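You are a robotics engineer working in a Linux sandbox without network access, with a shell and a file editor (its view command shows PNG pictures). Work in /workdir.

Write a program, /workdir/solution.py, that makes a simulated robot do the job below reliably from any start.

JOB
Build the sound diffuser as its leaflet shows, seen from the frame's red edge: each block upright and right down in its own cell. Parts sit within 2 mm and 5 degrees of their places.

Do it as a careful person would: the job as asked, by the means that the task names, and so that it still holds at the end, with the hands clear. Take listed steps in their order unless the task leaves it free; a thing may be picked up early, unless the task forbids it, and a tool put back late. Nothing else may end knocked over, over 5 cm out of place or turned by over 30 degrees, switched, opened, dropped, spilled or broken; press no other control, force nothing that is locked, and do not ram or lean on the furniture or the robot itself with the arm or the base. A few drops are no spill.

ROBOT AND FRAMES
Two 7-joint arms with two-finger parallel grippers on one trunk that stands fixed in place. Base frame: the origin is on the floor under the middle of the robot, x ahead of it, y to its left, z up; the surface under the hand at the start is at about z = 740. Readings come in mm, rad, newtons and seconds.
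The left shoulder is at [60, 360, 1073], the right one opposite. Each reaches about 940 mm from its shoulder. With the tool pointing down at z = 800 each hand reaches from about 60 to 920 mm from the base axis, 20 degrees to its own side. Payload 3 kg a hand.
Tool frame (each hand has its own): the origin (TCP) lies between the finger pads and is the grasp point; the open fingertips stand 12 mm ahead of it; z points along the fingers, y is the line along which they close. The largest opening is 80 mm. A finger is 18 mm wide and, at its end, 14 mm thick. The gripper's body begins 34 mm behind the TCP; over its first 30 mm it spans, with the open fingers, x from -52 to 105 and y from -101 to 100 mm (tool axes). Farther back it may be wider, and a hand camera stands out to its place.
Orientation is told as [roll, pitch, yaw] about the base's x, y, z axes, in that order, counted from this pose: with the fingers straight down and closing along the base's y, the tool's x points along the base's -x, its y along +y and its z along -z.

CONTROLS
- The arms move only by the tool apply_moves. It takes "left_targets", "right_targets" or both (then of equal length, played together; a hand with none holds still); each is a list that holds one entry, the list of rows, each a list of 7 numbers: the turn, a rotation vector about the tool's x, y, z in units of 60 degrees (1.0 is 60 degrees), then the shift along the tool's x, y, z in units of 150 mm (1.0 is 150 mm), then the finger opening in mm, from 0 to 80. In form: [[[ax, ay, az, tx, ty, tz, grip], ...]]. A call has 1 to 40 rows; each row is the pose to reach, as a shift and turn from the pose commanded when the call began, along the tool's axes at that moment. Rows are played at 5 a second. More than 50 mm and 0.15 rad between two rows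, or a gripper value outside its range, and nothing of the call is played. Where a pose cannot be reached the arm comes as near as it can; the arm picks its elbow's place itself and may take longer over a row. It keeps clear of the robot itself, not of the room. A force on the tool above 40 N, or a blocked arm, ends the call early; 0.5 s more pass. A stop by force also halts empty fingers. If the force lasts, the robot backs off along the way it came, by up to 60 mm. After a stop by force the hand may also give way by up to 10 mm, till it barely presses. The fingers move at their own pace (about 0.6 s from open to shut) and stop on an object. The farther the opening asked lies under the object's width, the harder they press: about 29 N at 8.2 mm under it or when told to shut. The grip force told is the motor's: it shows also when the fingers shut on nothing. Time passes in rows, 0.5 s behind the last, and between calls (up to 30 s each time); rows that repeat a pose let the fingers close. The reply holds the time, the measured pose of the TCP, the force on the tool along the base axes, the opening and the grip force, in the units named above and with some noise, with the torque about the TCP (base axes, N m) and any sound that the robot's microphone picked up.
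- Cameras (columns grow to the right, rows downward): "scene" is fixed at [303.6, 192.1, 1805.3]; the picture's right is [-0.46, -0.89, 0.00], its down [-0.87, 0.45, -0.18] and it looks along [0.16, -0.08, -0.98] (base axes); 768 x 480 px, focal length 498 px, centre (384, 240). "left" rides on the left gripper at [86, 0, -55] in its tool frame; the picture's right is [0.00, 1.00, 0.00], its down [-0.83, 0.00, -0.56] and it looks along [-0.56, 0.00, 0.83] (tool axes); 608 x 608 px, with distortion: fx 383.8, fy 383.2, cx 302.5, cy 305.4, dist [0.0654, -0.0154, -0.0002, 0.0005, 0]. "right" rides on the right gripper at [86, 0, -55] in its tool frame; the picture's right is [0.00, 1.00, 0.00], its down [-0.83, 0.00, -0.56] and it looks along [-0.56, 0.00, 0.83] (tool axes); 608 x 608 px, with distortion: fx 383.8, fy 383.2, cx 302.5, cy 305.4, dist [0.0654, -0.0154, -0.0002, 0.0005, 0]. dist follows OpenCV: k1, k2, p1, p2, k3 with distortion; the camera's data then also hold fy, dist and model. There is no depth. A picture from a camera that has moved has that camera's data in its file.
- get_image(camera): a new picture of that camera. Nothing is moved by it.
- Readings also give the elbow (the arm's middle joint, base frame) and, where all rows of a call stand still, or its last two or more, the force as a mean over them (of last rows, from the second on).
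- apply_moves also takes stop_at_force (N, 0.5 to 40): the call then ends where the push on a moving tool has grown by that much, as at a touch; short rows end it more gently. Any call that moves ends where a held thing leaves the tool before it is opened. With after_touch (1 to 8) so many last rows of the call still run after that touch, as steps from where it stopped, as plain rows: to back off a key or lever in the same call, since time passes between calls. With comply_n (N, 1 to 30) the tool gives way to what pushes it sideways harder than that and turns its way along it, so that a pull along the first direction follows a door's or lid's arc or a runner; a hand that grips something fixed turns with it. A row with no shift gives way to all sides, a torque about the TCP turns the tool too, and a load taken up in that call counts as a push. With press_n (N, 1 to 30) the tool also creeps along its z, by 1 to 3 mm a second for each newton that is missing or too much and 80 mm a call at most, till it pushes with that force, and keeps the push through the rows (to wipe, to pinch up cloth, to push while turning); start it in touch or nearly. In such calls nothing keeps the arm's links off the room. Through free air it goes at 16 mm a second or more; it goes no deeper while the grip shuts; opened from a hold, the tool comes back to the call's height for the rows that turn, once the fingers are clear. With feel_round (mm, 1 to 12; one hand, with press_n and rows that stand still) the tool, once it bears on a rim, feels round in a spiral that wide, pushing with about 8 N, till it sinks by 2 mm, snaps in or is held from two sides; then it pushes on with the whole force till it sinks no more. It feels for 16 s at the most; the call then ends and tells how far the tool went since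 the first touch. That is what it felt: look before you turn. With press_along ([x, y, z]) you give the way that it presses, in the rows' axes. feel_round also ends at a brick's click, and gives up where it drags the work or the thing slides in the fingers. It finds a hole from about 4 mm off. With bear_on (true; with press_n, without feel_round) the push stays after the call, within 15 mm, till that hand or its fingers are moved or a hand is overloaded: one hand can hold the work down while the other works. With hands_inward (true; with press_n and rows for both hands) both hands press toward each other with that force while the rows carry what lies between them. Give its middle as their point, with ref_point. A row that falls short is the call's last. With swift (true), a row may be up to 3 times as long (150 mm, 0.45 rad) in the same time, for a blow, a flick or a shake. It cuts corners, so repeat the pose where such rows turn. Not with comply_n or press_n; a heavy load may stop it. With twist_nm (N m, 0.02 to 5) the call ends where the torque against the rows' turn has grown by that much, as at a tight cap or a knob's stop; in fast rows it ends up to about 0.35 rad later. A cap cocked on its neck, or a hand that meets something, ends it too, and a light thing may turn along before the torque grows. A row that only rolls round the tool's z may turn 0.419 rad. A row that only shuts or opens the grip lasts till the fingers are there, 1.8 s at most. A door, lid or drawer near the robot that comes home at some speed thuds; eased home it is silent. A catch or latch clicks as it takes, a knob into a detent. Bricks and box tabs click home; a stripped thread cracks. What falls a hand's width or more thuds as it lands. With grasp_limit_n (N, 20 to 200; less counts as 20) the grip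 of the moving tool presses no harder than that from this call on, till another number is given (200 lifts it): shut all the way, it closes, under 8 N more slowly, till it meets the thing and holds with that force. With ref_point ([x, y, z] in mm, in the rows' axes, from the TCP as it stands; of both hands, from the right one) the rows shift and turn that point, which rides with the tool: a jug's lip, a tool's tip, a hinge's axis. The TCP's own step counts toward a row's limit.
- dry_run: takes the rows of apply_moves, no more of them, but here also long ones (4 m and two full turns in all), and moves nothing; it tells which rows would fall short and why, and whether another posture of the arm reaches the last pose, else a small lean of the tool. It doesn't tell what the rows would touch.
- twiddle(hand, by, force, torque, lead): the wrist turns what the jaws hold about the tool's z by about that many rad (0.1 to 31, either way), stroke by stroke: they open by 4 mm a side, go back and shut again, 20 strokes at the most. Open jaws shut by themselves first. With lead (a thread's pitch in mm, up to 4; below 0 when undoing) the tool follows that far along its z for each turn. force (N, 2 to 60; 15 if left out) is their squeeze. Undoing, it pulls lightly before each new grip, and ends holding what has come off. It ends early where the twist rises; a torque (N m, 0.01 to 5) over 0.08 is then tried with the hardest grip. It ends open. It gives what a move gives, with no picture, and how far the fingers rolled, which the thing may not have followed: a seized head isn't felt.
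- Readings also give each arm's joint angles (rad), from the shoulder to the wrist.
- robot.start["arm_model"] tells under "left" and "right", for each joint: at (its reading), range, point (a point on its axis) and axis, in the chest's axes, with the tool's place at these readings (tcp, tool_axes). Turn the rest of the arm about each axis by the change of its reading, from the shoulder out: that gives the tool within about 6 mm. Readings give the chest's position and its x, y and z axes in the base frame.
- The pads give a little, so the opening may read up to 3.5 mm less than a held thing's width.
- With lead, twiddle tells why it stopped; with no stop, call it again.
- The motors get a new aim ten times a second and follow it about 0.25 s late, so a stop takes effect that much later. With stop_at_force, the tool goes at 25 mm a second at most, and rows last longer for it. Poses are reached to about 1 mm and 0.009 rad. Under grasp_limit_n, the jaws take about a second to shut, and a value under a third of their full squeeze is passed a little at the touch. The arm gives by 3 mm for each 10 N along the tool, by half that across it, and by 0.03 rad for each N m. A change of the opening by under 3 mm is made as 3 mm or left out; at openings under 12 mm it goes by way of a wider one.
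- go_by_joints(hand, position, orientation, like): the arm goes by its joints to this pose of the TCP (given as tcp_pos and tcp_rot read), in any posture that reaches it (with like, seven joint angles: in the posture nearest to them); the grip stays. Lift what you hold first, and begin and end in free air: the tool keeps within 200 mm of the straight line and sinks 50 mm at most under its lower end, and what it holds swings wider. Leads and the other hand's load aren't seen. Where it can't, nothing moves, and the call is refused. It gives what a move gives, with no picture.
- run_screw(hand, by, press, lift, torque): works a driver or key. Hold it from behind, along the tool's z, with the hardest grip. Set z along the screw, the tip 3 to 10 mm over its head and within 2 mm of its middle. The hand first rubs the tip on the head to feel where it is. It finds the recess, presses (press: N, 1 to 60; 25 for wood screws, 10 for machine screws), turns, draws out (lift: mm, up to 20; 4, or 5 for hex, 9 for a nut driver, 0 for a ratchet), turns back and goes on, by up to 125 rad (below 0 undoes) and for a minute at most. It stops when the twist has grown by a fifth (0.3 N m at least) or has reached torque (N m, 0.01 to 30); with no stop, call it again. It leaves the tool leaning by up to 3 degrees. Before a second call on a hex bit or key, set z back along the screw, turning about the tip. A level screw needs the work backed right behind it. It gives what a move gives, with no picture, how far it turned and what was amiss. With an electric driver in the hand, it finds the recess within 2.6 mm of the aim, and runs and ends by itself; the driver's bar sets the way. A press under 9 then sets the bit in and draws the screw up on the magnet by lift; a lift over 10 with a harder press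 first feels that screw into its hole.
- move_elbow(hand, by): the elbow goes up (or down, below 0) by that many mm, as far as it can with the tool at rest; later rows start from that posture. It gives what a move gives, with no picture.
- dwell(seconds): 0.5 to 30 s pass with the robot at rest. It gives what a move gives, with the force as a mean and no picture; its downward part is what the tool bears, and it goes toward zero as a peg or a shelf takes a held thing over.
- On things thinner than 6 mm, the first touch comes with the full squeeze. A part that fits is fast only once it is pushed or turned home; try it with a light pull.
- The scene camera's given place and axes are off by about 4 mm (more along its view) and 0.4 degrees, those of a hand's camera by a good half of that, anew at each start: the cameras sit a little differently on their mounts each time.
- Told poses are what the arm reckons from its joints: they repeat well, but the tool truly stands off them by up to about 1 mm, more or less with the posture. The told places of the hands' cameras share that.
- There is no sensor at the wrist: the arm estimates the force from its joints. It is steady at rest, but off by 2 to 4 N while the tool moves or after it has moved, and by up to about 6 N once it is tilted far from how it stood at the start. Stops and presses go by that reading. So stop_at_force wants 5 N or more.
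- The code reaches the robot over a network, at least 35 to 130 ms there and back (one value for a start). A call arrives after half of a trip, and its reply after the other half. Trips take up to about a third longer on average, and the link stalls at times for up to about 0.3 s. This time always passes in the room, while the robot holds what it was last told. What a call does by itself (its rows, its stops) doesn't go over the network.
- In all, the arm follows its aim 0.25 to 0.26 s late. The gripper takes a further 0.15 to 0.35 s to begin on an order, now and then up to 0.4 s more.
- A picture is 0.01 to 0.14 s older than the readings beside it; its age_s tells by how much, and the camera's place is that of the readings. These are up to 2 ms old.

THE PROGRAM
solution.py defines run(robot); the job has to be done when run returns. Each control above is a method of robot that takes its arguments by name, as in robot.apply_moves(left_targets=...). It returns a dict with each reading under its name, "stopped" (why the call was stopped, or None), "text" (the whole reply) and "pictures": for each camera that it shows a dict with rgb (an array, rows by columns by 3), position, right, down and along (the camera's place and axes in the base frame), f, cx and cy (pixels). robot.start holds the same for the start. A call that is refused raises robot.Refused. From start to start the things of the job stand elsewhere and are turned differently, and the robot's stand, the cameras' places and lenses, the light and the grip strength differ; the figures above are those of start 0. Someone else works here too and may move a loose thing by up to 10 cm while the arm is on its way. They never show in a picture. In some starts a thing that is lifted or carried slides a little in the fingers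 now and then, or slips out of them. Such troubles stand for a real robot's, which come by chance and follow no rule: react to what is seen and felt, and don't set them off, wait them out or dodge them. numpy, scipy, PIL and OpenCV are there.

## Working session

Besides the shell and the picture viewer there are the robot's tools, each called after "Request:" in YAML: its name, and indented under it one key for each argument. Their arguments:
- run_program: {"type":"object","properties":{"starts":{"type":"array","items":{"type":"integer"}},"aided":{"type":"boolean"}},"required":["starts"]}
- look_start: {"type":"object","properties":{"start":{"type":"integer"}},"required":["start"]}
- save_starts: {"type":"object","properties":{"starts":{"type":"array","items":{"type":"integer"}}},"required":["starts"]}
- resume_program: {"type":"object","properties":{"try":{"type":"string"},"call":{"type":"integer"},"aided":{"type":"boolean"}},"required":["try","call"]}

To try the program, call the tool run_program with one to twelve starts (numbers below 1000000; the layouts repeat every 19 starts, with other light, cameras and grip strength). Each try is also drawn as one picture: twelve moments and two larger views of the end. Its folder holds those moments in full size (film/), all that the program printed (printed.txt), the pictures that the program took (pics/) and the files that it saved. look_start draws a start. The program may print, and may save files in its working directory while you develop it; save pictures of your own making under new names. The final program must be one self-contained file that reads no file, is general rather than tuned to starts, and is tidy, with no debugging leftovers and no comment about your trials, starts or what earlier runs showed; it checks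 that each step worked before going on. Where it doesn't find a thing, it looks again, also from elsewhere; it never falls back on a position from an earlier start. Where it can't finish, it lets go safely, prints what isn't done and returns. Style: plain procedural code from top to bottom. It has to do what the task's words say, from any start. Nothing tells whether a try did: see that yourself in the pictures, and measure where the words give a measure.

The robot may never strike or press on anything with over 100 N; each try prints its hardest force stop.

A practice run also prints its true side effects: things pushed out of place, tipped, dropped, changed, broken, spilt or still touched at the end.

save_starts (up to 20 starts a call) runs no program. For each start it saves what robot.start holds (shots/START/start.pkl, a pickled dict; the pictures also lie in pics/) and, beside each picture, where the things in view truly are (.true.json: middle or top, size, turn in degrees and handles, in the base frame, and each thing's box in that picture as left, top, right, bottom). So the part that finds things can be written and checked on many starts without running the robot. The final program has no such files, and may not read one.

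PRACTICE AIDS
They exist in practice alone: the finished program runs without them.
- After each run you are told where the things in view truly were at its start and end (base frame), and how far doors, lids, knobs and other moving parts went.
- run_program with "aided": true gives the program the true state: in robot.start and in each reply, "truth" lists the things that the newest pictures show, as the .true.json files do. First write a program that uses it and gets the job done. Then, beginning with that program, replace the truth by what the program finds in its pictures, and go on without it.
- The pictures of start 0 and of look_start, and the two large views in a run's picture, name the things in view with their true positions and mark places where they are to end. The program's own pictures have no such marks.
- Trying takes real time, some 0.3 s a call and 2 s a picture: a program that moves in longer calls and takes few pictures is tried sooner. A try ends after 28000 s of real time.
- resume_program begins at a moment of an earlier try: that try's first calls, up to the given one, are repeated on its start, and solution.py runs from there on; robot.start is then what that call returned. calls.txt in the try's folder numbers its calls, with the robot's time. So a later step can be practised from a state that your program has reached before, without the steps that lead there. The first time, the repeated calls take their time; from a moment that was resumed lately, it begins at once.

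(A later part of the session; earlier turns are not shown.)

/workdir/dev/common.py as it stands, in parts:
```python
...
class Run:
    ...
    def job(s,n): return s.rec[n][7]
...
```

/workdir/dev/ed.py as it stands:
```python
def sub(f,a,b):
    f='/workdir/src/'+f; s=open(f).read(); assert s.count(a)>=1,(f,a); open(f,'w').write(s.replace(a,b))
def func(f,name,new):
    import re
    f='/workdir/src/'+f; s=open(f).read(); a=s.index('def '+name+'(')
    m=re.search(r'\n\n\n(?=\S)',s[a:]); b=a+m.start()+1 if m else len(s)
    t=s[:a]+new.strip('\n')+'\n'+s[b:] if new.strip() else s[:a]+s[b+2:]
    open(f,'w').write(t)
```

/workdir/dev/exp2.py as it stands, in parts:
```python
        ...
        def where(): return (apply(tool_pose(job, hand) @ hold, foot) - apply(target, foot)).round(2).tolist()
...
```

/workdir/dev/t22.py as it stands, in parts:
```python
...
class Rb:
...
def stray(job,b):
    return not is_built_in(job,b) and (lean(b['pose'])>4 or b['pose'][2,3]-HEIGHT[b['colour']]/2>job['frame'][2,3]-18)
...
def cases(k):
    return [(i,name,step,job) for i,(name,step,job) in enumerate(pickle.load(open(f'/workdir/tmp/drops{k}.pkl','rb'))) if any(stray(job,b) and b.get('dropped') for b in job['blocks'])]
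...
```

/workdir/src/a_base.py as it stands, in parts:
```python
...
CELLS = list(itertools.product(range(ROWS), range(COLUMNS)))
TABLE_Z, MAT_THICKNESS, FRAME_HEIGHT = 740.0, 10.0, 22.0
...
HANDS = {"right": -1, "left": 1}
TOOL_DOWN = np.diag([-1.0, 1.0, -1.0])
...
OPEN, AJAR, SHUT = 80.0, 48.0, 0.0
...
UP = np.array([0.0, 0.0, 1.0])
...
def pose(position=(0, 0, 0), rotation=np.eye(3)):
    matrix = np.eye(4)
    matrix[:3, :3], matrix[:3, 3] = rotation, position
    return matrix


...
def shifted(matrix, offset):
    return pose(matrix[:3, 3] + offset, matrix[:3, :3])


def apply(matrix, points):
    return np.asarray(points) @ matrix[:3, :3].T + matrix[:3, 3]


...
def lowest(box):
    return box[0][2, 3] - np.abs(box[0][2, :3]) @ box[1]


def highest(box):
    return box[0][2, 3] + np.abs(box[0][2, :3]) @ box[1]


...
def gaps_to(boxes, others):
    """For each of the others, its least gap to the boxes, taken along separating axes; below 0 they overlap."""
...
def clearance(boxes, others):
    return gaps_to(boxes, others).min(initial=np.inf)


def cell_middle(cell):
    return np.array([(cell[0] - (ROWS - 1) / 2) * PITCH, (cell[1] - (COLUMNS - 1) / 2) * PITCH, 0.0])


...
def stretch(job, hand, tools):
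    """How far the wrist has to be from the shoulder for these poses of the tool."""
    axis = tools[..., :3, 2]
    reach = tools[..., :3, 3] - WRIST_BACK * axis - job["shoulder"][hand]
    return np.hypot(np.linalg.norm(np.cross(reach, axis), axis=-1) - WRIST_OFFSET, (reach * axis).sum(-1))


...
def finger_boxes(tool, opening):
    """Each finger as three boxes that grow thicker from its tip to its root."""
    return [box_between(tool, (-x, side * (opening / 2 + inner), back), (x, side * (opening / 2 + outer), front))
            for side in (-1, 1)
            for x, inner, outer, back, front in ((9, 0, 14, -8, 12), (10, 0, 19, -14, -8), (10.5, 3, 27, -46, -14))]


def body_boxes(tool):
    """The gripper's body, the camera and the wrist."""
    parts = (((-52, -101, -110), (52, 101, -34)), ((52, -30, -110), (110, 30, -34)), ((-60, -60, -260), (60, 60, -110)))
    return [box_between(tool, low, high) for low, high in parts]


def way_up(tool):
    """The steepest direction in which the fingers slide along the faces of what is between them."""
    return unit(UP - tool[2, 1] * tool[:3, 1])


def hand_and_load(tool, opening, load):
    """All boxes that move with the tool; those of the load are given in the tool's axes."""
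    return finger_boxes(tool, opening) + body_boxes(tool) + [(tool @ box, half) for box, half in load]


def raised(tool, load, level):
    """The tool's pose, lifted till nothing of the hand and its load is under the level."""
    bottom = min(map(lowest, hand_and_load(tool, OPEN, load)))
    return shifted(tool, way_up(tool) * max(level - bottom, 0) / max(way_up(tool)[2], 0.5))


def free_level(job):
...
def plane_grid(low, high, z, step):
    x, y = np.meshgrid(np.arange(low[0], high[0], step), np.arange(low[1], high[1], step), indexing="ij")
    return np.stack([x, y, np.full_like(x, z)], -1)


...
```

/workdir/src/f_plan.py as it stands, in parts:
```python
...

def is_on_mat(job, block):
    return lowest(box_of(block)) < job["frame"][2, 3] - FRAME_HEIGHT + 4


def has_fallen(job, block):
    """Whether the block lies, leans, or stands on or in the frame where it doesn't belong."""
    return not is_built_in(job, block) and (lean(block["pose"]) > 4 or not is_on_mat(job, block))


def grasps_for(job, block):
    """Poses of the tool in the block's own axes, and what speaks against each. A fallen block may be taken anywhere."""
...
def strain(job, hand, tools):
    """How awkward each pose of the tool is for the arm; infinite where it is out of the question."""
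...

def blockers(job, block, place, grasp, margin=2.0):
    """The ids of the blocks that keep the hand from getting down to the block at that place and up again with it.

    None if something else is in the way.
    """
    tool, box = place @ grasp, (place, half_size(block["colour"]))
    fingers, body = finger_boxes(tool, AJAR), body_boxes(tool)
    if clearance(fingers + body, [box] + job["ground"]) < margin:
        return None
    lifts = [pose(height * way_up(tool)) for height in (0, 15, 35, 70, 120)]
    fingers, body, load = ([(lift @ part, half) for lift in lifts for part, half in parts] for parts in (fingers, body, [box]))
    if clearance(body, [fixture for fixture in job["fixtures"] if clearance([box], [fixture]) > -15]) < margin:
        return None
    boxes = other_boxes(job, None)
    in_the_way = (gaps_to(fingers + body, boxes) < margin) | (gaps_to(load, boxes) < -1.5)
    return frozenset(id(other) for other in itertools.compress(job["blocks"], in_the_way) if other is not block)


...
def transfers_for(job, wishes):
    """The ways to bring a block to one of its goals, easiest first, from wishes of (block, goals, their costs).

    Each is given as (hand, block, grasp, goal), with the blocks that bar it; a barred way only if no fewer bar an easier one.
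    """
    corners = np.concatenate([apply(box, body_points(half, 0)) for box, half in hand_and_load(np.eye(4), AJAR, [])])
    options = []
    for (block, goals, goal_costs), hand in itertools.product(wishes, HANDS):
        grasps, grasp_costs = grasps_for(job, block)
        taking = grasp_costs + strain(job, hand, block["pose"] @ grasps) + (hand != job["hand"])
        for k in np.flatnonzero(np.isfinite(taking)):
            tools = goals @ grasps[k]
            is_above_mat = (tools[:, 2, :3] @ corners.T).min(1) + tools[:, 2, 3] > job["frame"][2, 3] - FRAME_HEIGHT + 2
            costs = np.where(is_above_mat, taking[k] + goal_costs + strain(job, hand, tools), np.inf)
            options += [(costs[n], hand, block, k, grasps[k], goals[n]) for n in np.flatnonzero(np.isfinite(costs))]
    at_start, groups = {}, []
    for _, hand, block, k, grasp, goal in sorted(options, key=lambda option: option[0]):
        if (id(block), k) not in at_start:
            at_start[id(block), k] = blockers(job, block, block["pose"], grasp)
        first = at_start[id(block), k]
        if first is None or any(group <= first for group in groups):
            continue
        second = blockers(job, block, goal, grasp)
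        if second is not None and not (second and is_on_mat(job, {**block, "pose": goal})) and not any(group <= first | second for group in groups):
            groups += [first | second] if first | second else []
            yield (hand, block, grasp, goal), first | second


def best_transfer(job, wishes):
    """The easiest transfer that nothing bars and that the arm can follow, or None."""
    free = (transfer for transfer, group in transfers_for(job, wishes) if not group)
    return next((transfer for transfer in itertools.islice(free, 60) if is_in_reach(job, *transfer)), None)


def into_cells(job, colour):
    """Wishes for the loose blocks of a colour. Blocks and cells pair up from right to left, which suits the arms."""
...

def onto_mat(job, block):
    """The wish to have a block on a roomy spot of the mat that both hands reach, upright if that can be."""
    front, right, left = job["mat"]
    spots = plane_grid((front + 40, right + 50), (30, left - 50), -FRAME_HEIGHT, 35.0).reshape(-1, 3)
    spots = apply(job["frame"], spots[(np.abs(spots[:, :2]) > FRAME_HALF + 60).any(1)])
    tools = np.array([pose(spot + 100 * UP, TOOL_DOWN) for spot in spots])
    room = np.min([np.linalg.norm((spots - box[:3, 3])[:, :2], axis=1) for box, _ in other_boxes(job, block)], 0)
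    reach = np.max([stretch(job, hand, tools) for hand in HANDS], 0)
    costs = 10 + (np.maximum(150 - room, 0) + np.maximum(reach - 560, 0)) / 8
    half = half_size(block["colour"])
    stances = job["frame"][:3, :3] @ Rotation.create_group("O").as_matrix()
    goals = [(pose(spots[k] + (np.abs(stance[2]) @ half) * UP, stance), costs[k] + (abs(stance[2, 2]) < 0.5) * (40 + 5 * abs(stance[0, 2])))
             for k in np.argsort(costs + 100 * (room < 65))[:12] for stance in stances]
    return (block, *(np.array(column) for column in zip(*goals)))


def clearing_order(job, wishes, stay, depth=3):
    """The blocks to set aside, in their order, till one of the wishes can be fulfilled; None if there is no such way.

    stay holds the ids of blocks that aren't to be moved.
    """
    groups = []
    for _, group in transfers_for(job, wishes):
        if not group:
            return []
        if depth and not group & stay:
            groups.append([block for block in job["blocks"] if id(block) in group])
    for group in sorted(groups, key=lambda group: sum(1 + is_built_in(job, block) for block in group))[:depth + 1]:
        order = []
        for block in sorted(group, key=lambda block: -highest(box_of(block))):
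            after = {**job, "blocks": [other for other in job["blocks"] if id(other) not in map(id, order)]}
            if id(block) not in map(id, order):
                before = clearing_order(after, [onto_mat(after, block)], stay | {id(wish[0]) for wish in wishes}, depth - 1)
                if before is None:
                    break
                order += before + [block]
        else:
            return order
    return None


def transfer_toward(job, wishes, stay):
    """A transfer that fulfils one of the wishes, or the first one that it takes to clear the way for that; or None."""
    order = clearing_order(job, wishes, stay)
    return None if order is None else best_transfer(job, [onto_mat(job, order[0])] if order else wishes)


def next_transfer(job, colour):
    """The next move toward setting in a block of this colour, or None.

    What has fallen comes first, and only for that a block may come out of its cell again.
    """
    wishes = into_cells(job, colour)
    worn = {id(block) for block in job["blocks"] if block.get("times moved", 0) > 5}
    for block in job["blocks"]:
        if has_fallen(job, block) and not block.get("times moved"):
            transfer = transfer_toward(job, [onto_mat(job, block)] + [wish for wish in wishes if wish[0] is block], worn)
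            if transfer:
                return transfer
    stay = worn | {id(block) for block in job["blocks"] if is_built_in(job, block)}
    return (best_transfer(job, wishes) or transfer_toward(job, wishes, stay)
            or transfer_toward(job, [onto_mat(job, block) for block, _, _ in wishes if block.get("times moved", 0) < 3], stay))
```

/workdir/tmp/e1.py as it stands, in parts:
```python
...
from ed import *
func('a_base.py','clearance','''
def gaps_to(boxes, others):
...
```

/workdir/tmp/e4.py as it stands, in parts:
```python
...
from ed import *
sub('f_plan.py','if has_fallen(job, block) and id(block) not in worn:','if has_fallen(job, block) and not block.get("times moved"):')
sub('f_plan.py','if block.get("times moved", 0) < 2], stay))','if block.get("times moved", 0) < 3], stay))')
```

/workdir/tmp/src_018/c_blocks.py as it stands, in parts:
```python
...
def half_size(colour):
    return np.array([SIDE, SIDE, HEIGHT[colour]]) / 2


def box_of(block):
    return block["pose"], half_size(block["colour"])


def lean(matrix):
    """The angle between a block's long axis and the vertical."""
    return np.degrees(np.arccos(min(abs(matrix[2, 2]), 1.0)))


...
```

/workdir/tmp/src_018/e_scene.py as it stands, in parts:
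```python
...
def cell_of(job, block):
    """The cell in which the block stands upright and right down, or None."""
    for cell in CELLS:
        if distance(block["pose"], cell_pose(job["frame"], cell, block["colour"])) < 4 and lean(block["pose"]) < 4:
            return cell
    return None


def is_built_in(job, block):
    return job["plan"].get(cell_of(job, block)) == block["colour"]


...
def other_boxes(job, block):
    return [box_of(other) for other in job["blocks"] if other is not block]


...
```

View /workdir/tmp/a.png

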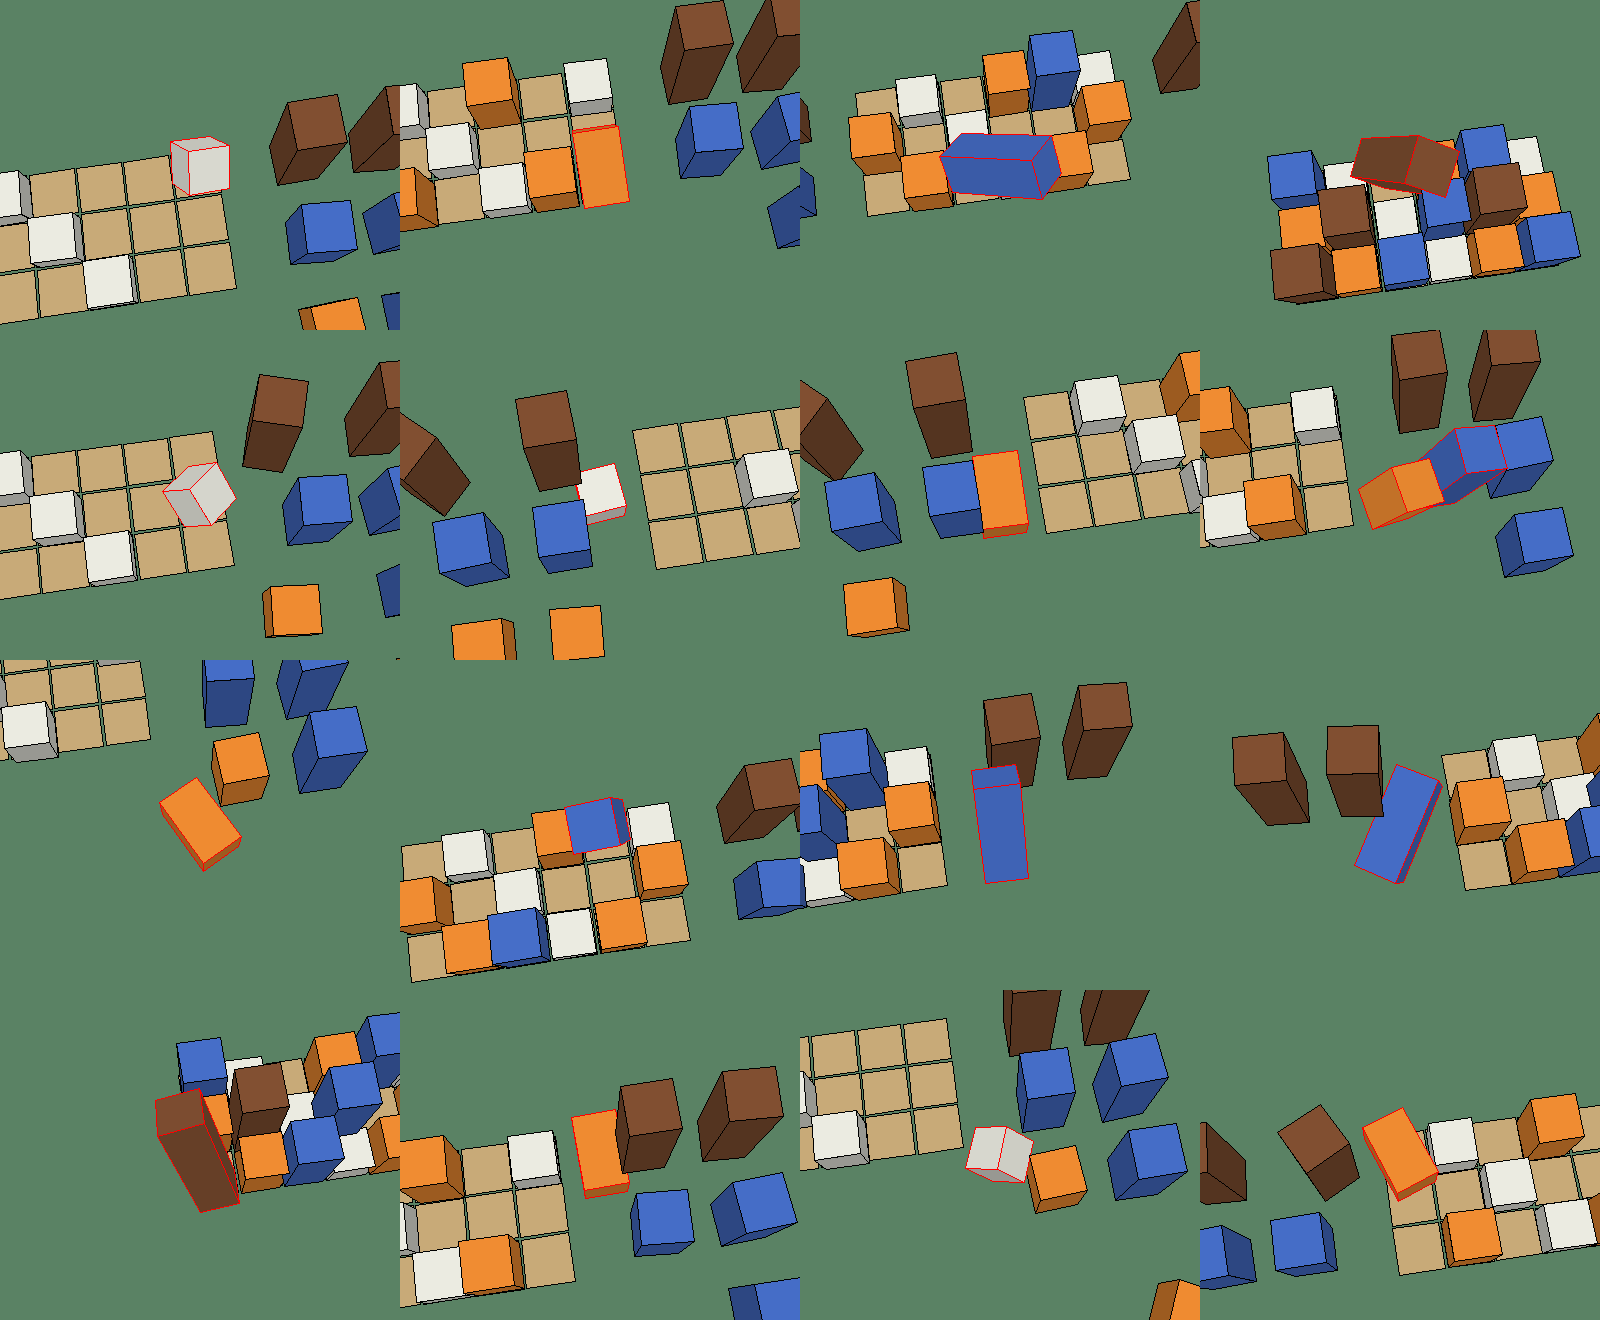

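```bash
cd /workdir/dev; (timeout 550 python3 t22.py 1 16 41 49 78 97 165 178 189 > ../tmp/p1.txt 2>&1 &) ; timeout 550 python3 t22.py 2 24 44 52 56 67 112 165 190 > ../tmp/p2.txt 2>&1; sleep 30;  cat ../tmp/p1.txt ../tmp/p2.txt | sed 's/array//; s/np.float64//; s/  */ /g' | cut -c1-110
```

```text
r:wh/brmflat0 g[ 0. 0. 49.] t0>0 y1>-0 (([476., -33., 811.]), (0.0))
r:wh/blmflat0 g[ 0. 0. 35.] t0>0 y-4>-0 (([ 475., -173., 797.]), (0.0))
r:wh/whFtilt39 g[ 0. -14. 14.] t33>15 y83>-0 (2, 0)
16 start12 4 3 [('whFtilt39', [45.0, -110.0, 18.0])] 2s
r:or/brmflat0 g[ 0. 0. 49.] t0>0 y1>-0 (([476., 72., 811.]), (0.0))
r:or/blmflat0 g[ 0. 0. 35.] t0>0 y-4>-0 (([ 476., -103., 797.]), (0.0))
r:or/orFtilt69 g[ 0. -0. -28.] t6>15 y0>90 (([ 475., -243., 770.]), (90.0))
r:or/brmflat0 g[ 0. 0. 49.] t0>0 y-4>-0 (([511., -33., 811.]), (0.0))
r:or/blmflat0 g[ 0. 0. 35.] t0>0 y0>-0 (([ 475., -173., 797.]), (0.0))
r:or/blmflat0 g[ 0. 0. 35.] t8>8 y3>90 (([476., 177., 797.]), (0.0))
r:or/ormflat90 g[-0. -7. 21.] t45>45 y-90>90 (1, 0)
41 start12 10 7 [('orFtilt69', [-34.0, -105.0, 16.0])] 4s
r:bl/blmflat0 g[ 0. 0. 35.] t8>8 y3>90 (0, 0)
l:bl/blmflat0 g[ 0. 0. 39.] t8>8 y3>-0 (2, 5)
l:bl/blmflat0 g[ 0. 0. 35.] t0>0 y0>-0 (([476., 72., 797.]), (0.0))
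l:bl/blmflat0 g[ 0. 0. 35.] t0>0 y-0>-0 (([476., 72., 797.]), (0.0))
l:bl/blmflat0 g[ 0. 0. 35.] t0>0 y-0>-0 (([476., 72., 797.]), (0.0))
49 start12 12 -1 [('blFtilt59', [-45.0, -3.0, 56.0])] 13s
78 start12 19 -1 [('brFtilt28', [38.0, 13.0, 77.0])] 3s
r:wh/brmflat0 g[ 0. 0. 49.] t0>0 y-17>-0 (([426., -83., 810.]), (0.0))
r:wh/blmflat0 g[ 0. 0. 35.] t0>0 y-4>90 (([ 426., -188., 796.]), (0.0))
r:wh/whFtilt41 g[14. 0. 14.] t23>30 y43>-0 (2, 0)
97 start13 4 3 [('whFtilt41', [0.0, -105.0, 18.0])] 2s
l:wh/brmflat0 g[ 0. 0. 49.] t0>0 y3>0 (([376., -34., 811.]), (0.0))
l:wh/whmflat90 g[ 0. 19. -14.] t30>30 y-84>-90 (([ 411., -139., 770.]), (90.0))
l:wh/whmflat0 g[ 0. 0. 16.] t0>0 y0>0 (2, 4)
r:wh/whmflat90 g[0. 7. 0.] t0>0 y90>90 (([ 376., -174., 770.]), (90.0))
r:wh/brmflat0 g[ 0. 0. 49.] t0>0 y1>0 (([410., 36., 811.]), (0.0))
r:wh/brmflat0 g[ 0. 0. 49.] t0>0 y0>0 (([410., 36., 811.]), (0.0))
r:wh/brmflat0 g[ 0. 0. 49.] t0>0 y0>0 (([410., 36., 811.]), (0.0))
r:wh/brmflat0 g[ 0. 0. 49.] t0>0 y0>0 (([410., 36., 811.]), (0.0))
r:wh/brmflat0 g[ 0. 0. 49.] t0>0 y0>0 (([410., 36., 811.]), (0.0))
r:wh/brmflat0 g[ 0. 0. 49.] t0>0 y0>0 (([410., 36., 811.]), (0.0))
r:wh/whmflat90 g[0. 7. 0.] t0>0 y0>0 (([ 376., -174., 770.]), (90.0))
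165 start14 2 -1 [('whmflat90', [9.0, 163.0, -3.0])] 11s
l:or/blmflat0 g[ 0. 0. 35.] t8>8 y0>0 (([ 376., -139., 797.]), (0.0))
l:or/blmflat0 g[ 0. 0. 39.] t8>8 y3>0 (([375., 36., 797.]), (0.0))
l:or/ormflat90 g[ -0. -19. -28.] t0>0 y-1>-90 (([375., 141., 770.]), (90.0))
r:or/ormflat0 g[ 0. 0. 21.] t0>0 y-0>90 (1, 5)
r:or/ormflat0 g[ 0. 0. 21.] t0>0 y-17>0 (0, 1)
r:or/ormflat0 g[ 0. 0. 30.] t0>0 y4>0 (0, 4)
r:or/brmflat0 g[ 0. 0. 49.] t0>0 y1>0 (([480., 141., 811.]), (0.0))
r:or/brmflat0 g[ 0. 0. 49.] t0>0 y0>0 (([480., 141., 811.]), (0.0))
r:or/brmflat0 g[ 0. 0. 49.] t0>0 y0>0 (([480., 141., 811.]), (0.0))
r:or/brmflat0 g[ 0. 0. 49.] t0>0 y0>0 (([480., 141., 811.]), (0.0))
r:or/brmflat0 g[ 0. 0. 49.] t0>0 y0>0 (([480., 141., 811.]), (0.0))
r:or/brmflat0 g[ 0. 0. 49.] t0>0 y0>0 (([480., 141., 811.]), (0.0))
r:or/blmflat0 g[ 0. 0. 35.] t0>0 y0>0 (([375., 1., 797.]), (0.0))
r:or/blmflat0 g[ 0. 0. 35.] t0>0 y0>0 (([375., 1., 797.]), (0.0))
r:or/blmflat0 g[ 0. 0. 35.] t0>0 y0>0 (([375., 1., 797.]), (0.0))
r:or/blmflat0 g[ 0. 0. 35.] t0>0 y0>0 (([375., 1., 797.]), (0.0))
r:or/blmflat0 g[ 0. 0. 35.] t0>0 y0>0 (([375., 1., 797.]), (0.0))
178 start14 5 -1 [('ormflat90', [-23.0, 160.0, -3.0])] 10s
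r:or/ormtilt28 g[ 0. 14. 28.] t19>45 y101>0 (([ 376., -174., 783.]), (0.0))
l:or/ormflat0 g[ 0. 0. 21.] t0>0 y0>-90 (1, 0)
r:bl/blmflat0 g[ 0. 0. 35.] t0>0 y1>0 (0, 0)
r:bl/blmflat0 g[ 0. 0. 35.] t8>8 y0>0 (0, 3)
r:bl/blmflat0 g[ 0. 0. 39.] t8>8 y3>0 (2, 5)
189 start14 8 -1 [('blmtilt22', [-32.0, -219.0, 28.0]), ('ormtilt28', [-45.0, -170.0, 17.0])] 14s
255 [(-1, 5), (3, 2), (7, 1)] 16 41 49 78 97 165 178 189
r:or/blmflat0 g[ 0. 0. 35.] t0>0 y-0>0 (([426., -68., 796.]), (0.0))
r:or/ormflat90 g[ -0. -14. 21.] t0>0 y27>90 (([ 426., -173., 769.]), (90.0))
r:or/ormflat0 g[ 0. 0. 25.] t8>8 y51>0 (2, 2)
r:or/ormflat0 g[ 0. 0. 25.] t8>8 y-0>90 (1, 5)
r:or/ormflat0 g[ 0. 0. 21.] t8>8 y3>0 (0, 1)
r:or/brmflat0 g[ 0. 0. 49.] t0>0 y1>0 (([426., 107., 810.]), (0.0))
r:or/brmflat0 g[ 0. 0. 49.] t0>0 y-4>0 (([461., 37., 810.]), (0.0))
r:or/blmflat0 g[ 0. 0. 35.] t8>8 y-4>90 (([425., 177., 796.]), (0.0))
r:or/blmflat0 g[ 0. 0. 35.] t0>0 y90>90 (([426., -68., 796.]), (0.0))
r:or/blmflat0 g[ 0. 0. 35.] t0>0 y90>90 (([426., -68., 796.]), (0.0))
r:or/blmflat0 g[ 0. 0. 35.] t0>0 y90>90 (([426., -68., 796.]), (0.0))
r:or/blmflat0 g[ 0. 0. 35.] t0>0 y90>90 (([426., -68., 796.]), (0.0))
r:or/blmflat0 g[ 0. 0. 35.] t0>0 y90>90 (([426., -68., 796.]), (0.0))
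r:or/ormflat90 g[ -0. -14. 0.] t30>60 y90>-90 (([ 461., -243., 782.]), (0.0))
24 start15 6 14 [('ormflat90', [-145.0, -157.0, -3.0])] 7s
r:bl/blmflat0 g[ 0. 0. 35.] t8>8 y4>0 (0, 0)
l:bl/blmflat0 g[ 0. 0. 39.] t8>8 y17>0 (2, 5)
r:bl/blmflat0 g[ 0. 0. 35.] t0>0 y-4>0 (([426., 72., 796.]), (0.0))
r:bl/blmflat0 g[ 0. 0. 35.] t0>0 y0>0 (([426., 72., 796.]), (0.0))
r:bl/blmflat0 g[ 0. 0. 35.] t0>0 y0>0 (([426., 72., 796.]), (0.0))
44 start15 11 -1 [('blFtilt17', [44.0, -59.0, 46.0])] 19s
l:bl/blmflat0 g[ 0. 0. 39.] t8>8 y17>0 (2, 5)
52 start15 13 -1 [('blmtilt46', [-20.0, -179.0, 23.0])] 3s
l:bl/brmflat0 g[ 0. 0. 49.] t0>0 y-8>0 (([426., 72., 810.]), (0.0))
l:bl/brmflat0 g[ 0. 0. 49.] t0>0 y-3>0 (([ 426., -173., 810.]), (0.0))
l:bl/blmtilt76 g[7. 0. 0.] t14>0 y-32>-90 (([426., -68., 769.]), (90.0))
l:bl/brmflat0 g[ 0. 0. 49.] t0>0 y0>0 (([ 426., -208., 810.]), (0.0))
l:bl/brmflat0 g[ 0. 0. 49.] t0>0 y0>0 (([ 426., -208., 810.]), (0.0))
l:bl/brmflat0 g[ 0. 0. 49.] t0>0 y0>0 (([ 426., -208., 810.]), (0.0))
l:bl/brmflat0 g[ 0. 0. 49.] t0>0 y0>0 (([ 426., -208., 810.]), (0.0))
l:bl/brmflat0 g[ 0. 0. 49.] t0>0 y0>0 (([ 426., -208., 810.]), (0.0))
l:bl/blmflat90 g[0. 0. 0.] t0>0 y-90>-90 (([426., -68., 769.]), (90.0))
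l:bl/blmflat90 g[0. 0. 0.] t0>0 y-90>-90 (([426., -68., 769.]), (90.0))
56 start15 14 -1 [('blmtilt76', [1.0, 173.0, 9.0])] 7s
r:br/brmflat0 g[ 0. 0. 49.] t0>0 y1>0 (2, 3)
r:br/brmflat0 g[ 0. 0. 49.] t0>0 y-4>0 (1, 1)
67 start15 16 -1 [('brFtilt27', [-35.0, 119.0, 57.0])] 5s
r:or/brmflat0 g[ 0. 0. 49.] t0>0 y1>0 (([ 426., -173., 811.]), (0.0))
r:or/brmflat0 g[ 0. 0. 49.] t0>0 y-4>0 (([426., 72., 811.]), (0.0))
r:or/whFflat0(2, 0) g[ 0. 0. 16.] t0>0 y90>90 (([426., -33., 769.]), (0.0))
r:wh/ormflat90 g[ 0. 19. 28.] t15>15 y2>90 (([426., 177., 770.]), (90.0))
r:wh/whmflat0 g[ 0. 0. 16.] t0>0 y90>90 (2, 0)
l:or/ormflat90 g[0. 0. 0.] t0>0 y-90>-90 (([426., -68., 770.]), (90.0))
l:or/brmflat0 g[ 0. 0. 49.] t0>0 y0>0 (([426., 107., 811.]), (0.0))
l:or/brmflat0 g[ 0. 0. 49.] t0>0 y0>0 (([426., 107., 811.]), (0.0))
l:or/brmflat0 g[ 0. 0. 49.] t0>0 y0>0 (([426., 107., 811.]), (0.0))
l:or/brmflat0 g[ 0. 0. 49.] t0>0 y0>0 (([426., 107., 811.]), (0.0))
l:or/brmflat0 g[ 0. 0. 49.] t0>0 y0>0 (([426., 107., 811.]), (0.0))
l:or/ormflat90 g[0. 0. 0.] t0>0 y-90>-90 (([426., -33., 770.]), (90.0))
112 _start3 9 -1 [('ormflat90', [41.0, -161.0, -3.0])] 6s
r:wh/brmflat0 g[ 0. 0. 49.] t0>0 y0>-0 (([477., -83., 810.]), (0.0))
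r:wh/whmtilt50 g[19. 0. 0.] t40>0 y69>90 (([ 476., -223., 769.]), (90.0))
r:wh/brmflat0 g[ 0. 0. 49.] t0>0 y-0>-0 (([477., -83., 810.]), (0.0))
r:wh/brmflat0 g[ 0. 0. 49.] t0>0 y-0>-0 (([477., -83., 810.]), (0.0))
r:wh/brmflat0 g[ 0. 0. 49.] t0>0 y-0>-0 (([477., -83., 810.]), (0.0))
r:wh/brmflat0 g[ 0. 0. 49.] t0>0 y-0>-0 (([477., -83., 810.]), (0.0))
r:wh/brmflat0 g[ 0. 0. 49.] t0>0 y-0>-0 (([477., -83., 810.]), (0.0))
r:wh/whmflat90 g[0. 0. 0.] t0>0 y-0>-0 (([ 476., -223., 769.]), (90.0))
r:wh/whmflat90 g[0. 0. 0.] t0>0 y-0>-0 (([ 476., -223., 769.]), (90.0))
165 _start9 3 -1 [('whmtilt50', [-74.0, -156.0, 4.0])] 9s
l:or/brmflat0 g[ 0. 0. 49.] t0>0 y27>-0 (([477., 22., 810.]), (0.0))
r:or/orFflat89 g[ 0. 19. -28.] t0>0 y20>90 (([ 477., -118., 769.]), (90.0))
r:or/ormflat90 g[0. 7. 0.] t0>0 y90>90 (([ 477., -118., 769.]), (90.0))
190 _start9 9 -1 [('orFflat89', [38.0, 111.0, 19.0])] 2s
262 [(-1, 7), (14, 1)] 24 44 52 56 67 112 165 190
```

```bash
cd /workdir; cat > tmp/e5.py <<'EOF'
import sys; sys.path.insert(0,'/workdir/dev')
from ed import *
func('f_plan.py','blockers','''
def swept(boxes, tool):
    """The boxes, again and again along the tool's way up."""
    return [(pose(height * way_up(tool)) @ box, half) for height in (0, 15, 35, 70, 120) for box, half in boxes]


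def blockers(job, block, place, grasp, margin=2.0):
    """The ids of the blocks that keep the hand from getting down to the block at that place and up again with it.

    None if something else is in the way.
    """
    tool, box = place @ grasp, (place, half_size(block["colour"]))
    hand = hand_and_load(tool, AJAR, [])
    fixtures = [fixture for fixture in job["fixtures"] if clearance([box], [fixture]) > -15]
    if clearance(hand, [box] + job["ground"]) < margin or clearance(swept(body_boxes(tool), tool), fixtures) < margin:
        return None
    boxes = other_boxes(job, None)
    in_the_way = (gaps_to(swept(hand, tool), boxes) < margin) | (gaps_to(swept([box], tool), boxes) < -1.5)
    return frozenset(id(other) for other in itertools.compress(job["blocks"], in_the_way) if other is not block)
''')
sub('f_plan.py','''not (second and is_on_mat(job, {**block, "pose": goal})) and ''','')
func('f_plan.py','is_on_mat','')
func('f_plan.py','has_fallen','''
def has_fallen(job, block):
    """Whether the block lies, leans, or stands on or in the frame where it doesn't belong."""
    is_raised = lowest(box_of(block)) > job["frame"][2, 3] - FRAME_HEIGHT + 4
    return not is_built_in(job, block) and (lean(block["pose"]) > 4 or is_raised)
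''')
func('f_plan.py','onto_mat','''
def onto_mat(job, block, may_lie=False, keep_clear=()):
    """The wish to have a block upright on a roomy spot of the mat that both hands reach; with may_lie, or else lying.

    With boxes to keep clear, it is set aside: out of them, and toward the mat's sides.
    """
    front, right, left = job["mat"]
    half = half_size(block["colour"])
    own = plane_grid((front + 35, right + 35), (30, left - 30), -FRAME_HEIGHT, 30.0).reshape(-1, 3)
    spots = apply(job["frame"], own)
    taken = [box[:3, 3] for box, _ in other_boxes(job, block)] + [apply(job["frame"], cell_middle(cell)) for cell in CELLS]
    room = np.linalg.norm((spots[:, None] - taken)[..., :2], axis=-1).min(1)
    if keep_clear:
        is_clear = gaps_to(keep_clear, [(pose(spot + half[2] * UP, job["frame"][:3, :3]), half) for spot in spots]) > 8
        costs = np.where(is_clear, np.maximum(100 - room, 0) / 3 + np.maximum(240 - np.abs(own[:, 1]), 0) / 20, np.inf)
    else:
        tools = np.array([pose(spot + 100 * UP, TOOL_DOWN) for spot in spots])
        costs = (np.maximum(200 - room, 0) + np.maximum(np.max([stretch(job, hand, tools) for hand in HANDS], 0) - 560, 0)) / 8
    costs[room < 65] = np.inf
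    stances = [stance for stance in job["frame"][:3, :3] @ Rotation.create_group("O").as_matrix() if may_lie or abs(stance[2, 2]) > 0.5]
    goals = [(pose(spots[k] + (np.abs(stance[2]) @ half) * UP, stance), 5 + costs[k] + (abs(stance[2, 2]) < 0.5) * (40 + 5 * abs(stance[0, 2])))
             for k in np.argsort(costs)[:20] for stance in stances]
    return (block, *(np.array(column) for column in zip(*goals)))
''')
func('f_plan.py','clearing_order','''
def first_wishes(job, wishes, stay, keep_clear=(), depth=3):
    """The wishes, if nothing bars one of them; else the wish for the first move that clears the way; else None.

    stay holds the ids of the blocks that aren't to be set aside.
    """
    barred = []
    for transfer, group in transfers_for(job, wishes):
        if not group:
            return wishes
        if depth and not group & stay:
            barred.append((transfer, [block for block in job["blocks"] if id(block) in group]))
    barred.sort(key=lambda each: sum(1 + is_built_in(job, block) for block in each[1]))
    for (_, block, grasp, goal), group in barred[:2 * depth]:
        load = [(np.linalg.inv(grasp), half_size(block["colour"]))]
        space = [*keep_clear, *(box for tool in (block["pose"] @ grasp, goal @ grasp) for box in swept(hand_and_load(tool, AJAR, load), tool))]
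        after, steps = job, []
        for other in sorted(group, key=lambda other: -highest(box_of(other))):
            wish = onto_mat(after, other, has_fallen(job, other), space)
            steps.append(first_wishes(after, [wish], stay | {id(block)}, space, depth - 1))
            after = {**after, "blocks": [each for each in after["blocks"] if each is not other]}
            if steps[-1] is None:
                break
        else:
            return steps[0]
    return None
''')
func('f_plan.py','transfer_toward','''
def transfer_toward(job, wishes, stay):
    """A transfer that fulfils one of the wishes, or the first one that it takes to clear the way for that; or None."""
    return best_transfer(job, first_wishes(job, wishes, stay) or [])
''')
func('f_plan.py','next_transfer','''
def next_transfer(job, colour):
    """The next move toward setting in a block of this colour, or None.

    What has just fallen comes first, and only for that a block may come out of its cell again.
    """
    wishes = into_cells(job, colour)
    worn = {id(block) for block in job["blocks"] if block["moves"] > 5}
    for block in job["blocks"]:
        if has_fallen(job, block) and not block["moves"]:
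            transfer = transfer_toward(job, [onto_mat(job, block, True)] + [wish for wish in wishes if wish[0] is block], worn)
            if transfer:
                return transfer
    stay = worn | {id(block) for block in job["blocks"] if is_built_in(job, block)}
    fallen = [block for block, _, _ in wishes if has_fallen(job, block) and id(block) not in worn]
    return (best_transfer(job, wishes)
            or transfer_toward(job, wishes + [onto_mat(job, block) for block in fallen], stay)
            or transfer_toward(job, [onto_mat(job, block, block["moves"] < 3) for block, _, _ in wishes if block["moves"] < 1 + 2 * has_fallen(job, block)], stay))
''')
sub('f_plan.py','block["moves"]','block.get("times moved", 0)')
EOF
python3 tmp/e5.py; cd dev; cat > tt.sh <<'EOF'
#!/bin/bash
# tt.sh "cases of 1" "cases of 2"
cd /workdir/dev; export OMP_NUM_THREADS=1 OPENBLAS_NUM_THREADS=1
timeout 560 python3 t22.py 1 $1 > ../tmp/p1.txt 2>&1 & timeout 560 python3 t22.py 2 $2 > ../tmp/p2.txt 2>&1; wait
cat ../tmp/p1.txt ../tmp/p2.txt | sed 's/array//; s/np.float64//; s/  */ /g' | cut -c1-120
EOF
chmod +x tt.sh; ./tt.sh "16 41 49 78 97 165 178 189 210" "24 44 52 56 67 112 165 190" | grep -v "^[rl]:"
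```

```text
16 start12 4 3 [('whFtilt39', [45.0, -110.0, 18.0])] 3s
41 start12 10 4 [('orFtilt69', [-34.0, -105.0, 16.0])] 3s
49 start12 12 -1 [('blFtilt59', [-45.0, -3.0, 56.0])] 11s
78 start12 19 -1 [('brFtilt28', [38.0, 13.0, 77.0])] 4s
97 start13 4 2 [('whFtilt41', [0.0, -105.0, 18.0])] 4s
165 start14 2 4 [('whmflat90', [9.0, 163.0, -3.0])] 6s
178 start14 5 7 [('ormflat90', [-23.0, 160.0, -3.0])] 3s
189 start14 8 -1 [('blmtilt22', [-32.0, -219.0, 28.0]), ('ormtilt28', [-45.0, -170.0, 17.0])] 18s
210 start14 13 8 [('blFflat89', [78.0, 15.0, 19.0])] 3s
255 [(-1, 3), (2, 1), (3, 1), (4, 2), (7, 1), (8, 1)] 16 41 49 78 97 165 178 189 210
24 start15 6 2 [('ormflat90', [-145.0, -157.0, -3.0])] 1s
44 start15 11 -1 [('blFtilt17', [44.0, -59.0, 46.0])] 14s
52 start15 13 -1 [('blmtilt46', [-20.0, -179.0, 23.0])] 4s
56 start15 14 2 [('blmtilt76', [1.0, 173.0, 9.0])] 2s
67 start15 16 -1 [('brFtilt27', [-35.0, 119.0, 57.0])] 6s
112 _start3 9 6 [('ormflat90', [41.0, -161.0, -3.0])] 2s
165 _start9 3 3 [('whmtilt50', [-74.0, -156.0, 4.0])] 3s
190 _start9 9 3 [('orFflat89', [38.0, 111.0, 19.0])] 2s
262 [(-1, 3), (2, 2), (3, 2), (6, 1)] 24 44 52 56 67 112 165 190
```

```bash
cd /workdir/dev; cat > t24.py <<'EOF'
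from t22 import *
for a in sys.argv[1:]:
    k,i=a.split(':'); _,name,step,job=[c for c in cases(k) if c[0]==int(i)][0]; job['robot']=Rb()
    N=[o['colour'][:2]+''.join(map(str,cell_of(job,o) or ['*' if stray(job,o) else ''])) for o in job['blocks']]
    b=[b for b in job['blocks'] if stray(job,b)][0]; G,C=grasps_for(job,b); cnt=collections.Counter(); B=other_boxes(job,None)
    print(a,b['pose'][:3].round(2).tolist())
    for g in G:
        t=b['pose']@g
        if t[2,2]>-.42: continue
        w='close%d '%np.abs(g[:3,1]).argmax()
        if not min(strain(job,h,t) for h in HANDS)<1e3: w+='strain'
        elif clearance(hand_and_load(t,AJAR,[]),[box_of(b)]+job['ground'])<2: continue
        elif clearance(swept(body_boxes(t),t),job['fixtures'])<2: w+='fix'
        else:
            for nm,bx,m in(('f',finger_boxes(t,AJAR),2),('b',body_boxes(t),2),('l',[box_of(b)],-1.5)):
                w+=' '+nm+':'+','.join(n for n,x,o in zip(N,gaps_to(swept(bx,t),B),job['blocks']) if x<m and o is not b)
        cnt[w]+=1
    print('  ',sorted(cnt.items(),key=lambda x:len(x[0]))[:9])
EOF
python3 t24.py 1:49 1:78 1:189 2:44 2:52 2:67
```

```text
1:49 [[0.72, 0.63, 0.29, 621.04], [0.17, -0.56, 0.81, -82.97], [0.68, -0.53, -0.51, 829.17]]
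   [('close1 strain', 360), ('close0 strain', 438), ('close1  f: b:or10 l:or04', 2), ('close1  f: b:bl21 l:or04', 8), ('close1  f:or01 b:or10 l:or04', 19), ('close1  f:or01 b:bl21 l:or04', 5), ('close1  f: b:bl21,or22 l:or04', 10), ('close1  f: b:bl21,or10 l:or04', 4), ('close1  f:or22 b:bl21,or22 l:or04', 2)]
1:78 [[0.9, 0.32, -0.3, 703.81], [-0.42, 0.83, -0.38, -67.88], [0.13, 0.46, 0.88, 849.71]]
   [('close0 fix', 2), ('close1 strain', 214), ('close0 strain', 52), ('close0  f: b: l:bl12', 124), ('close0  f: b:br11 l:bl12', 2), ('close0  f:br14 b: l:bl12', 4), ('close0  f: b:br05 l:bl12', 4), ('close1  f: b: l:bl12,or22', 5), ('close0  f:br14 b:br05 l:bl12', 3)]
1:189 [[1.0, -0.08, 0.03, 534.22], [0.09, 0.92, -0.39, -299.62], [0.0, 0.39, 0.92, 800.72]]
   [('close0 fix', 13), ('close1 strain', 217), ('close1  f:bl b: l:bl', 5), ('close1  f:bl b:br l:bl', 12), ('close1  f:bl b:bl l:bl', 14), ('close0  f: b: l:bl,or*', 2), ('close0  f: b:br l:bl,or*', 78), ('close1  f:bl b:bl,bl l:bl', 25), ('close1  f:bl b:br,br l:bl', 20)]
2:44 [[0.97, -0.02, -0.24, 659.77], [0.06, 0.98, 0.17, -138.62], [0.24, -0.18, 0.95, 817.86]]
   [('close1 strain', 317), ('close0 strain', 165), ('close1  f: b: l:or22', 53), ('close0  f: b: l:or22', 69), ('close0  f: b:br l:or22', 24), ('close1  f: b:bl03 l:or22', 15), ('close1  f:or22 b: l:or22', 3), ('close0  f: b:bl03 l:or22', 66), ('close0  f:or10 b:br l:or22', 1)]
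2:52 [[0.68, 0.02, 0.73, 595.89], [-0.01, 1.0, -0.01, -258.65], [-0.73, -0.0, 0.68, 795.52]]
   [('close1 fix', 12), ('close1 strain', 306), ('close0 strain', 338), ('close1  f: b: l:br', 24), ('close1  f: b:br l:br', 1), ('close1  f: b:or01 l:br', 27), ('close1  f: b:br,br l:br', 12), ('close1  f:br b:or01 l:br', 3), ('close1  f:br b:br,br l:br', 2)]
2:67 [[-0.05, -0.92, 0.4, 580.35], [0.97, 0.04, 0.22, 38.96], [-0.22, 0.4, 0.89, 829.06]]
   [('close1 strain', 118), ('close0 strain', 227), ('close1  f: b: l:or15', 95), ('close0  f: b: l:or15', 111), ('close1  f: b:br14 l:or15', 31), ('close1  f:or15 b: l:or15', 1), ('close0  f:or04 b: l:or15', 2), ('close1  f: b:br14,bl12 l:or15', 1), ('close1  f: b:br14,bl03 l:or15', 5)]
```

```bash
cd /workdir; cat > tmp/e6.py <<'EOF'
import sys; sys.path.insert(0,'/workdir/dev')
from ed import *
func('a_base.py','raised','''
def raised(tool, load, level):
    """The tool's pose, lifted till nothing of the hand and its load is under the level."""
    bottom, direction = min(map(lowest, hand_and_load(tool, OPEN, load))), UP if load else way_up(tool)
    return shifted(tool, direction * max(level - bottom, 0) / max(direction[2], 0.5))
''')
func('f_plan.py','swept','''
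def swept(boxes, direction):
    """The boxes, again and again on their way up in that direction."""
    return [(shifted(box, height * direction), half) for height in (0, 15, 35, 70, 120) for box, half in boxes]
''')
sub('f_plan.py','swept(body_boxes(tool), tool)','swept(body_boxes(tool), way_up(tool))')
sub('f_plan.py','''    in_the_way = (gaps_to(swept(hand, tool), boxes) < margin) | (gaps_to(swept([box], tool), boxes) < -1.5)
''','''    allowed = -2.0 + np.minimum(gaps_to([box], boxes), 0) * (place is block["pose"])
    in_the_way = (gaps_to(swept(hand, way_up(tool)), boxes) < margin) | (gaps_to(swept([box], UP), boxes) < allowed)
''')
sub('f_plan.py','swept(hand_and_load(tool, AJAR, load), tool))]','swept(hand_and_load(tool, AJAR, load), way_up(tool)))]')
EOF
python3 tmp/e6.py; cd dev; ./tt.sh "49 78 189" "44 52 67" | grep -v "^[rl]:"; export OMP_NUM_THREADS=1 OPENBLAS_NUM_THREADS=1; (timeout 2400 python3 t22.py 1 > ../tmp/p1.txt 2>&1 &) ; (timeout 2400 python3 t22.py 2 > ../tmp/p2.txt 2>&1 &); sleep 500; cut -c1-170 ../tmp/p1.txt ../tmp/p2.txt
```

```text
49 start12 12 3 [('blFtilt59', [-45.0, -3.0, 56.0])] 1s
78 start12 19 1 [('brFtilt28', [38.0, 13.0, 77.0])] 1s
189 start14 8 2 [('blmtilt22', [-32.0, -219.0, 28.0]), ('ormtilt28', [-45.0, -170.0, 17.0])] 3s
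255 [(1, 1), (2, 1), (3, 1)] 49 78 189
44 start15 11 1 [('blFtilt17', [44.0, -59.0, 46.0])] 1s
52 start15 13 1 [('blmtilt46', [-20.0, -179.0, 23.0])] 1s
67 start15 16 1 [('brFtilt27', [-35.0, 119.0, 57.0])] 1s
262 [(1, 3)] 44 52 67
77 start12 19 -1 [('brmtilt86', [117.0, -137.0, -6.0])] 0s
144 start13 16 -1 [('brmtilt84', [126.0, 42.0, 1.0])] 0s
145 start13 16 -1 [('brmtilt89', [137.0, 41.0, -8.0])] 1s
182 start14 6 -1 [('ormtilt89', [28.0, 155.0, 5.0])] 1s
198 start14 10 -1 [('blmtilt85', [104.0, -122.0, -2.0])] 1s
206 start14 12 -1 [('blmtilt88', [114.0, -79.0, -5.0])] 0s
212 start14 14 -1 [('brmtilt89', [103.0, 6.0, 4.0])] 2s
287 _start7 14 -1 [('brmflat90', [156.0, 55.0, -13.0])] 2s
294 _start7 16 -1 [('brmtilt87', [122.0, -122.0, -7.0])] 1s
295 _start7 16 -1 [('brmtilt85', [112.0, -149.0, -5.0])] 1s
255 [(-1, 10), (1, 143), (2, 39), (3, 19), (4, 22), (5, 13), (6, 4), (7, 1), (8, 4)] 77 144 145 182 198 206 212 287 294 295
69 start15 17 -1 [('brmtilt89', [134.0, 28.0, -8.0])] 1s
71 start15 17 -1 [('brmtilt89', [124.0, -1.0, -8.0])] 1s
116 _start3 10 -1 [('blmtilt88', [116.0, -209.0, -7.0])] 4s
147 _start3 17 -1 [('brmtilt87', [0.0, -339.0, -7.0]), ('brmflat90', [136.0, -209.0, -13.0])] 2s
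192 _start9 10 -1 [('blFtilt86', [0.0, -32.0, 53.0])] 9s
193 _start9 10 -1 [('blFtilt85', [0.0, -33.0, 53.0])] 10s
206 _start9 13 -1 [('blmflat90', [131.0, 78.0, -13.0])] 1s
208 _start9 14 -1 [('blmtilt89', [127.0, 37.0, -6.0])] 1s
213 _start9 15 -1 [('brmtilt87', [109.0, -155.0, -4.0])] 0s
275 start10 11 -1 [('blFtilt86', [-1.0, -29.0, 55.0])] 0s
280 start10 13 -1 [('blmtilt82', [121.0, 116.0, -0.0])] 1s
282 start10 13 -1 [('blFtilt81', [37.0, 137.0, 23.0]), ('brmtilt15', [44.0, 216.0, 41.0])] 16s
284 start10 14 -1 [('brmtilt70', [108.0, 48.0, 13.0])] 0s
262 [(-1, 13), (1, 158), (2, 45), (3, 15), (4, 13), (5, 9), (6, 8), (7, 1)] 69 71 116 147 192 193 206 208 213 275 280 282 284
```

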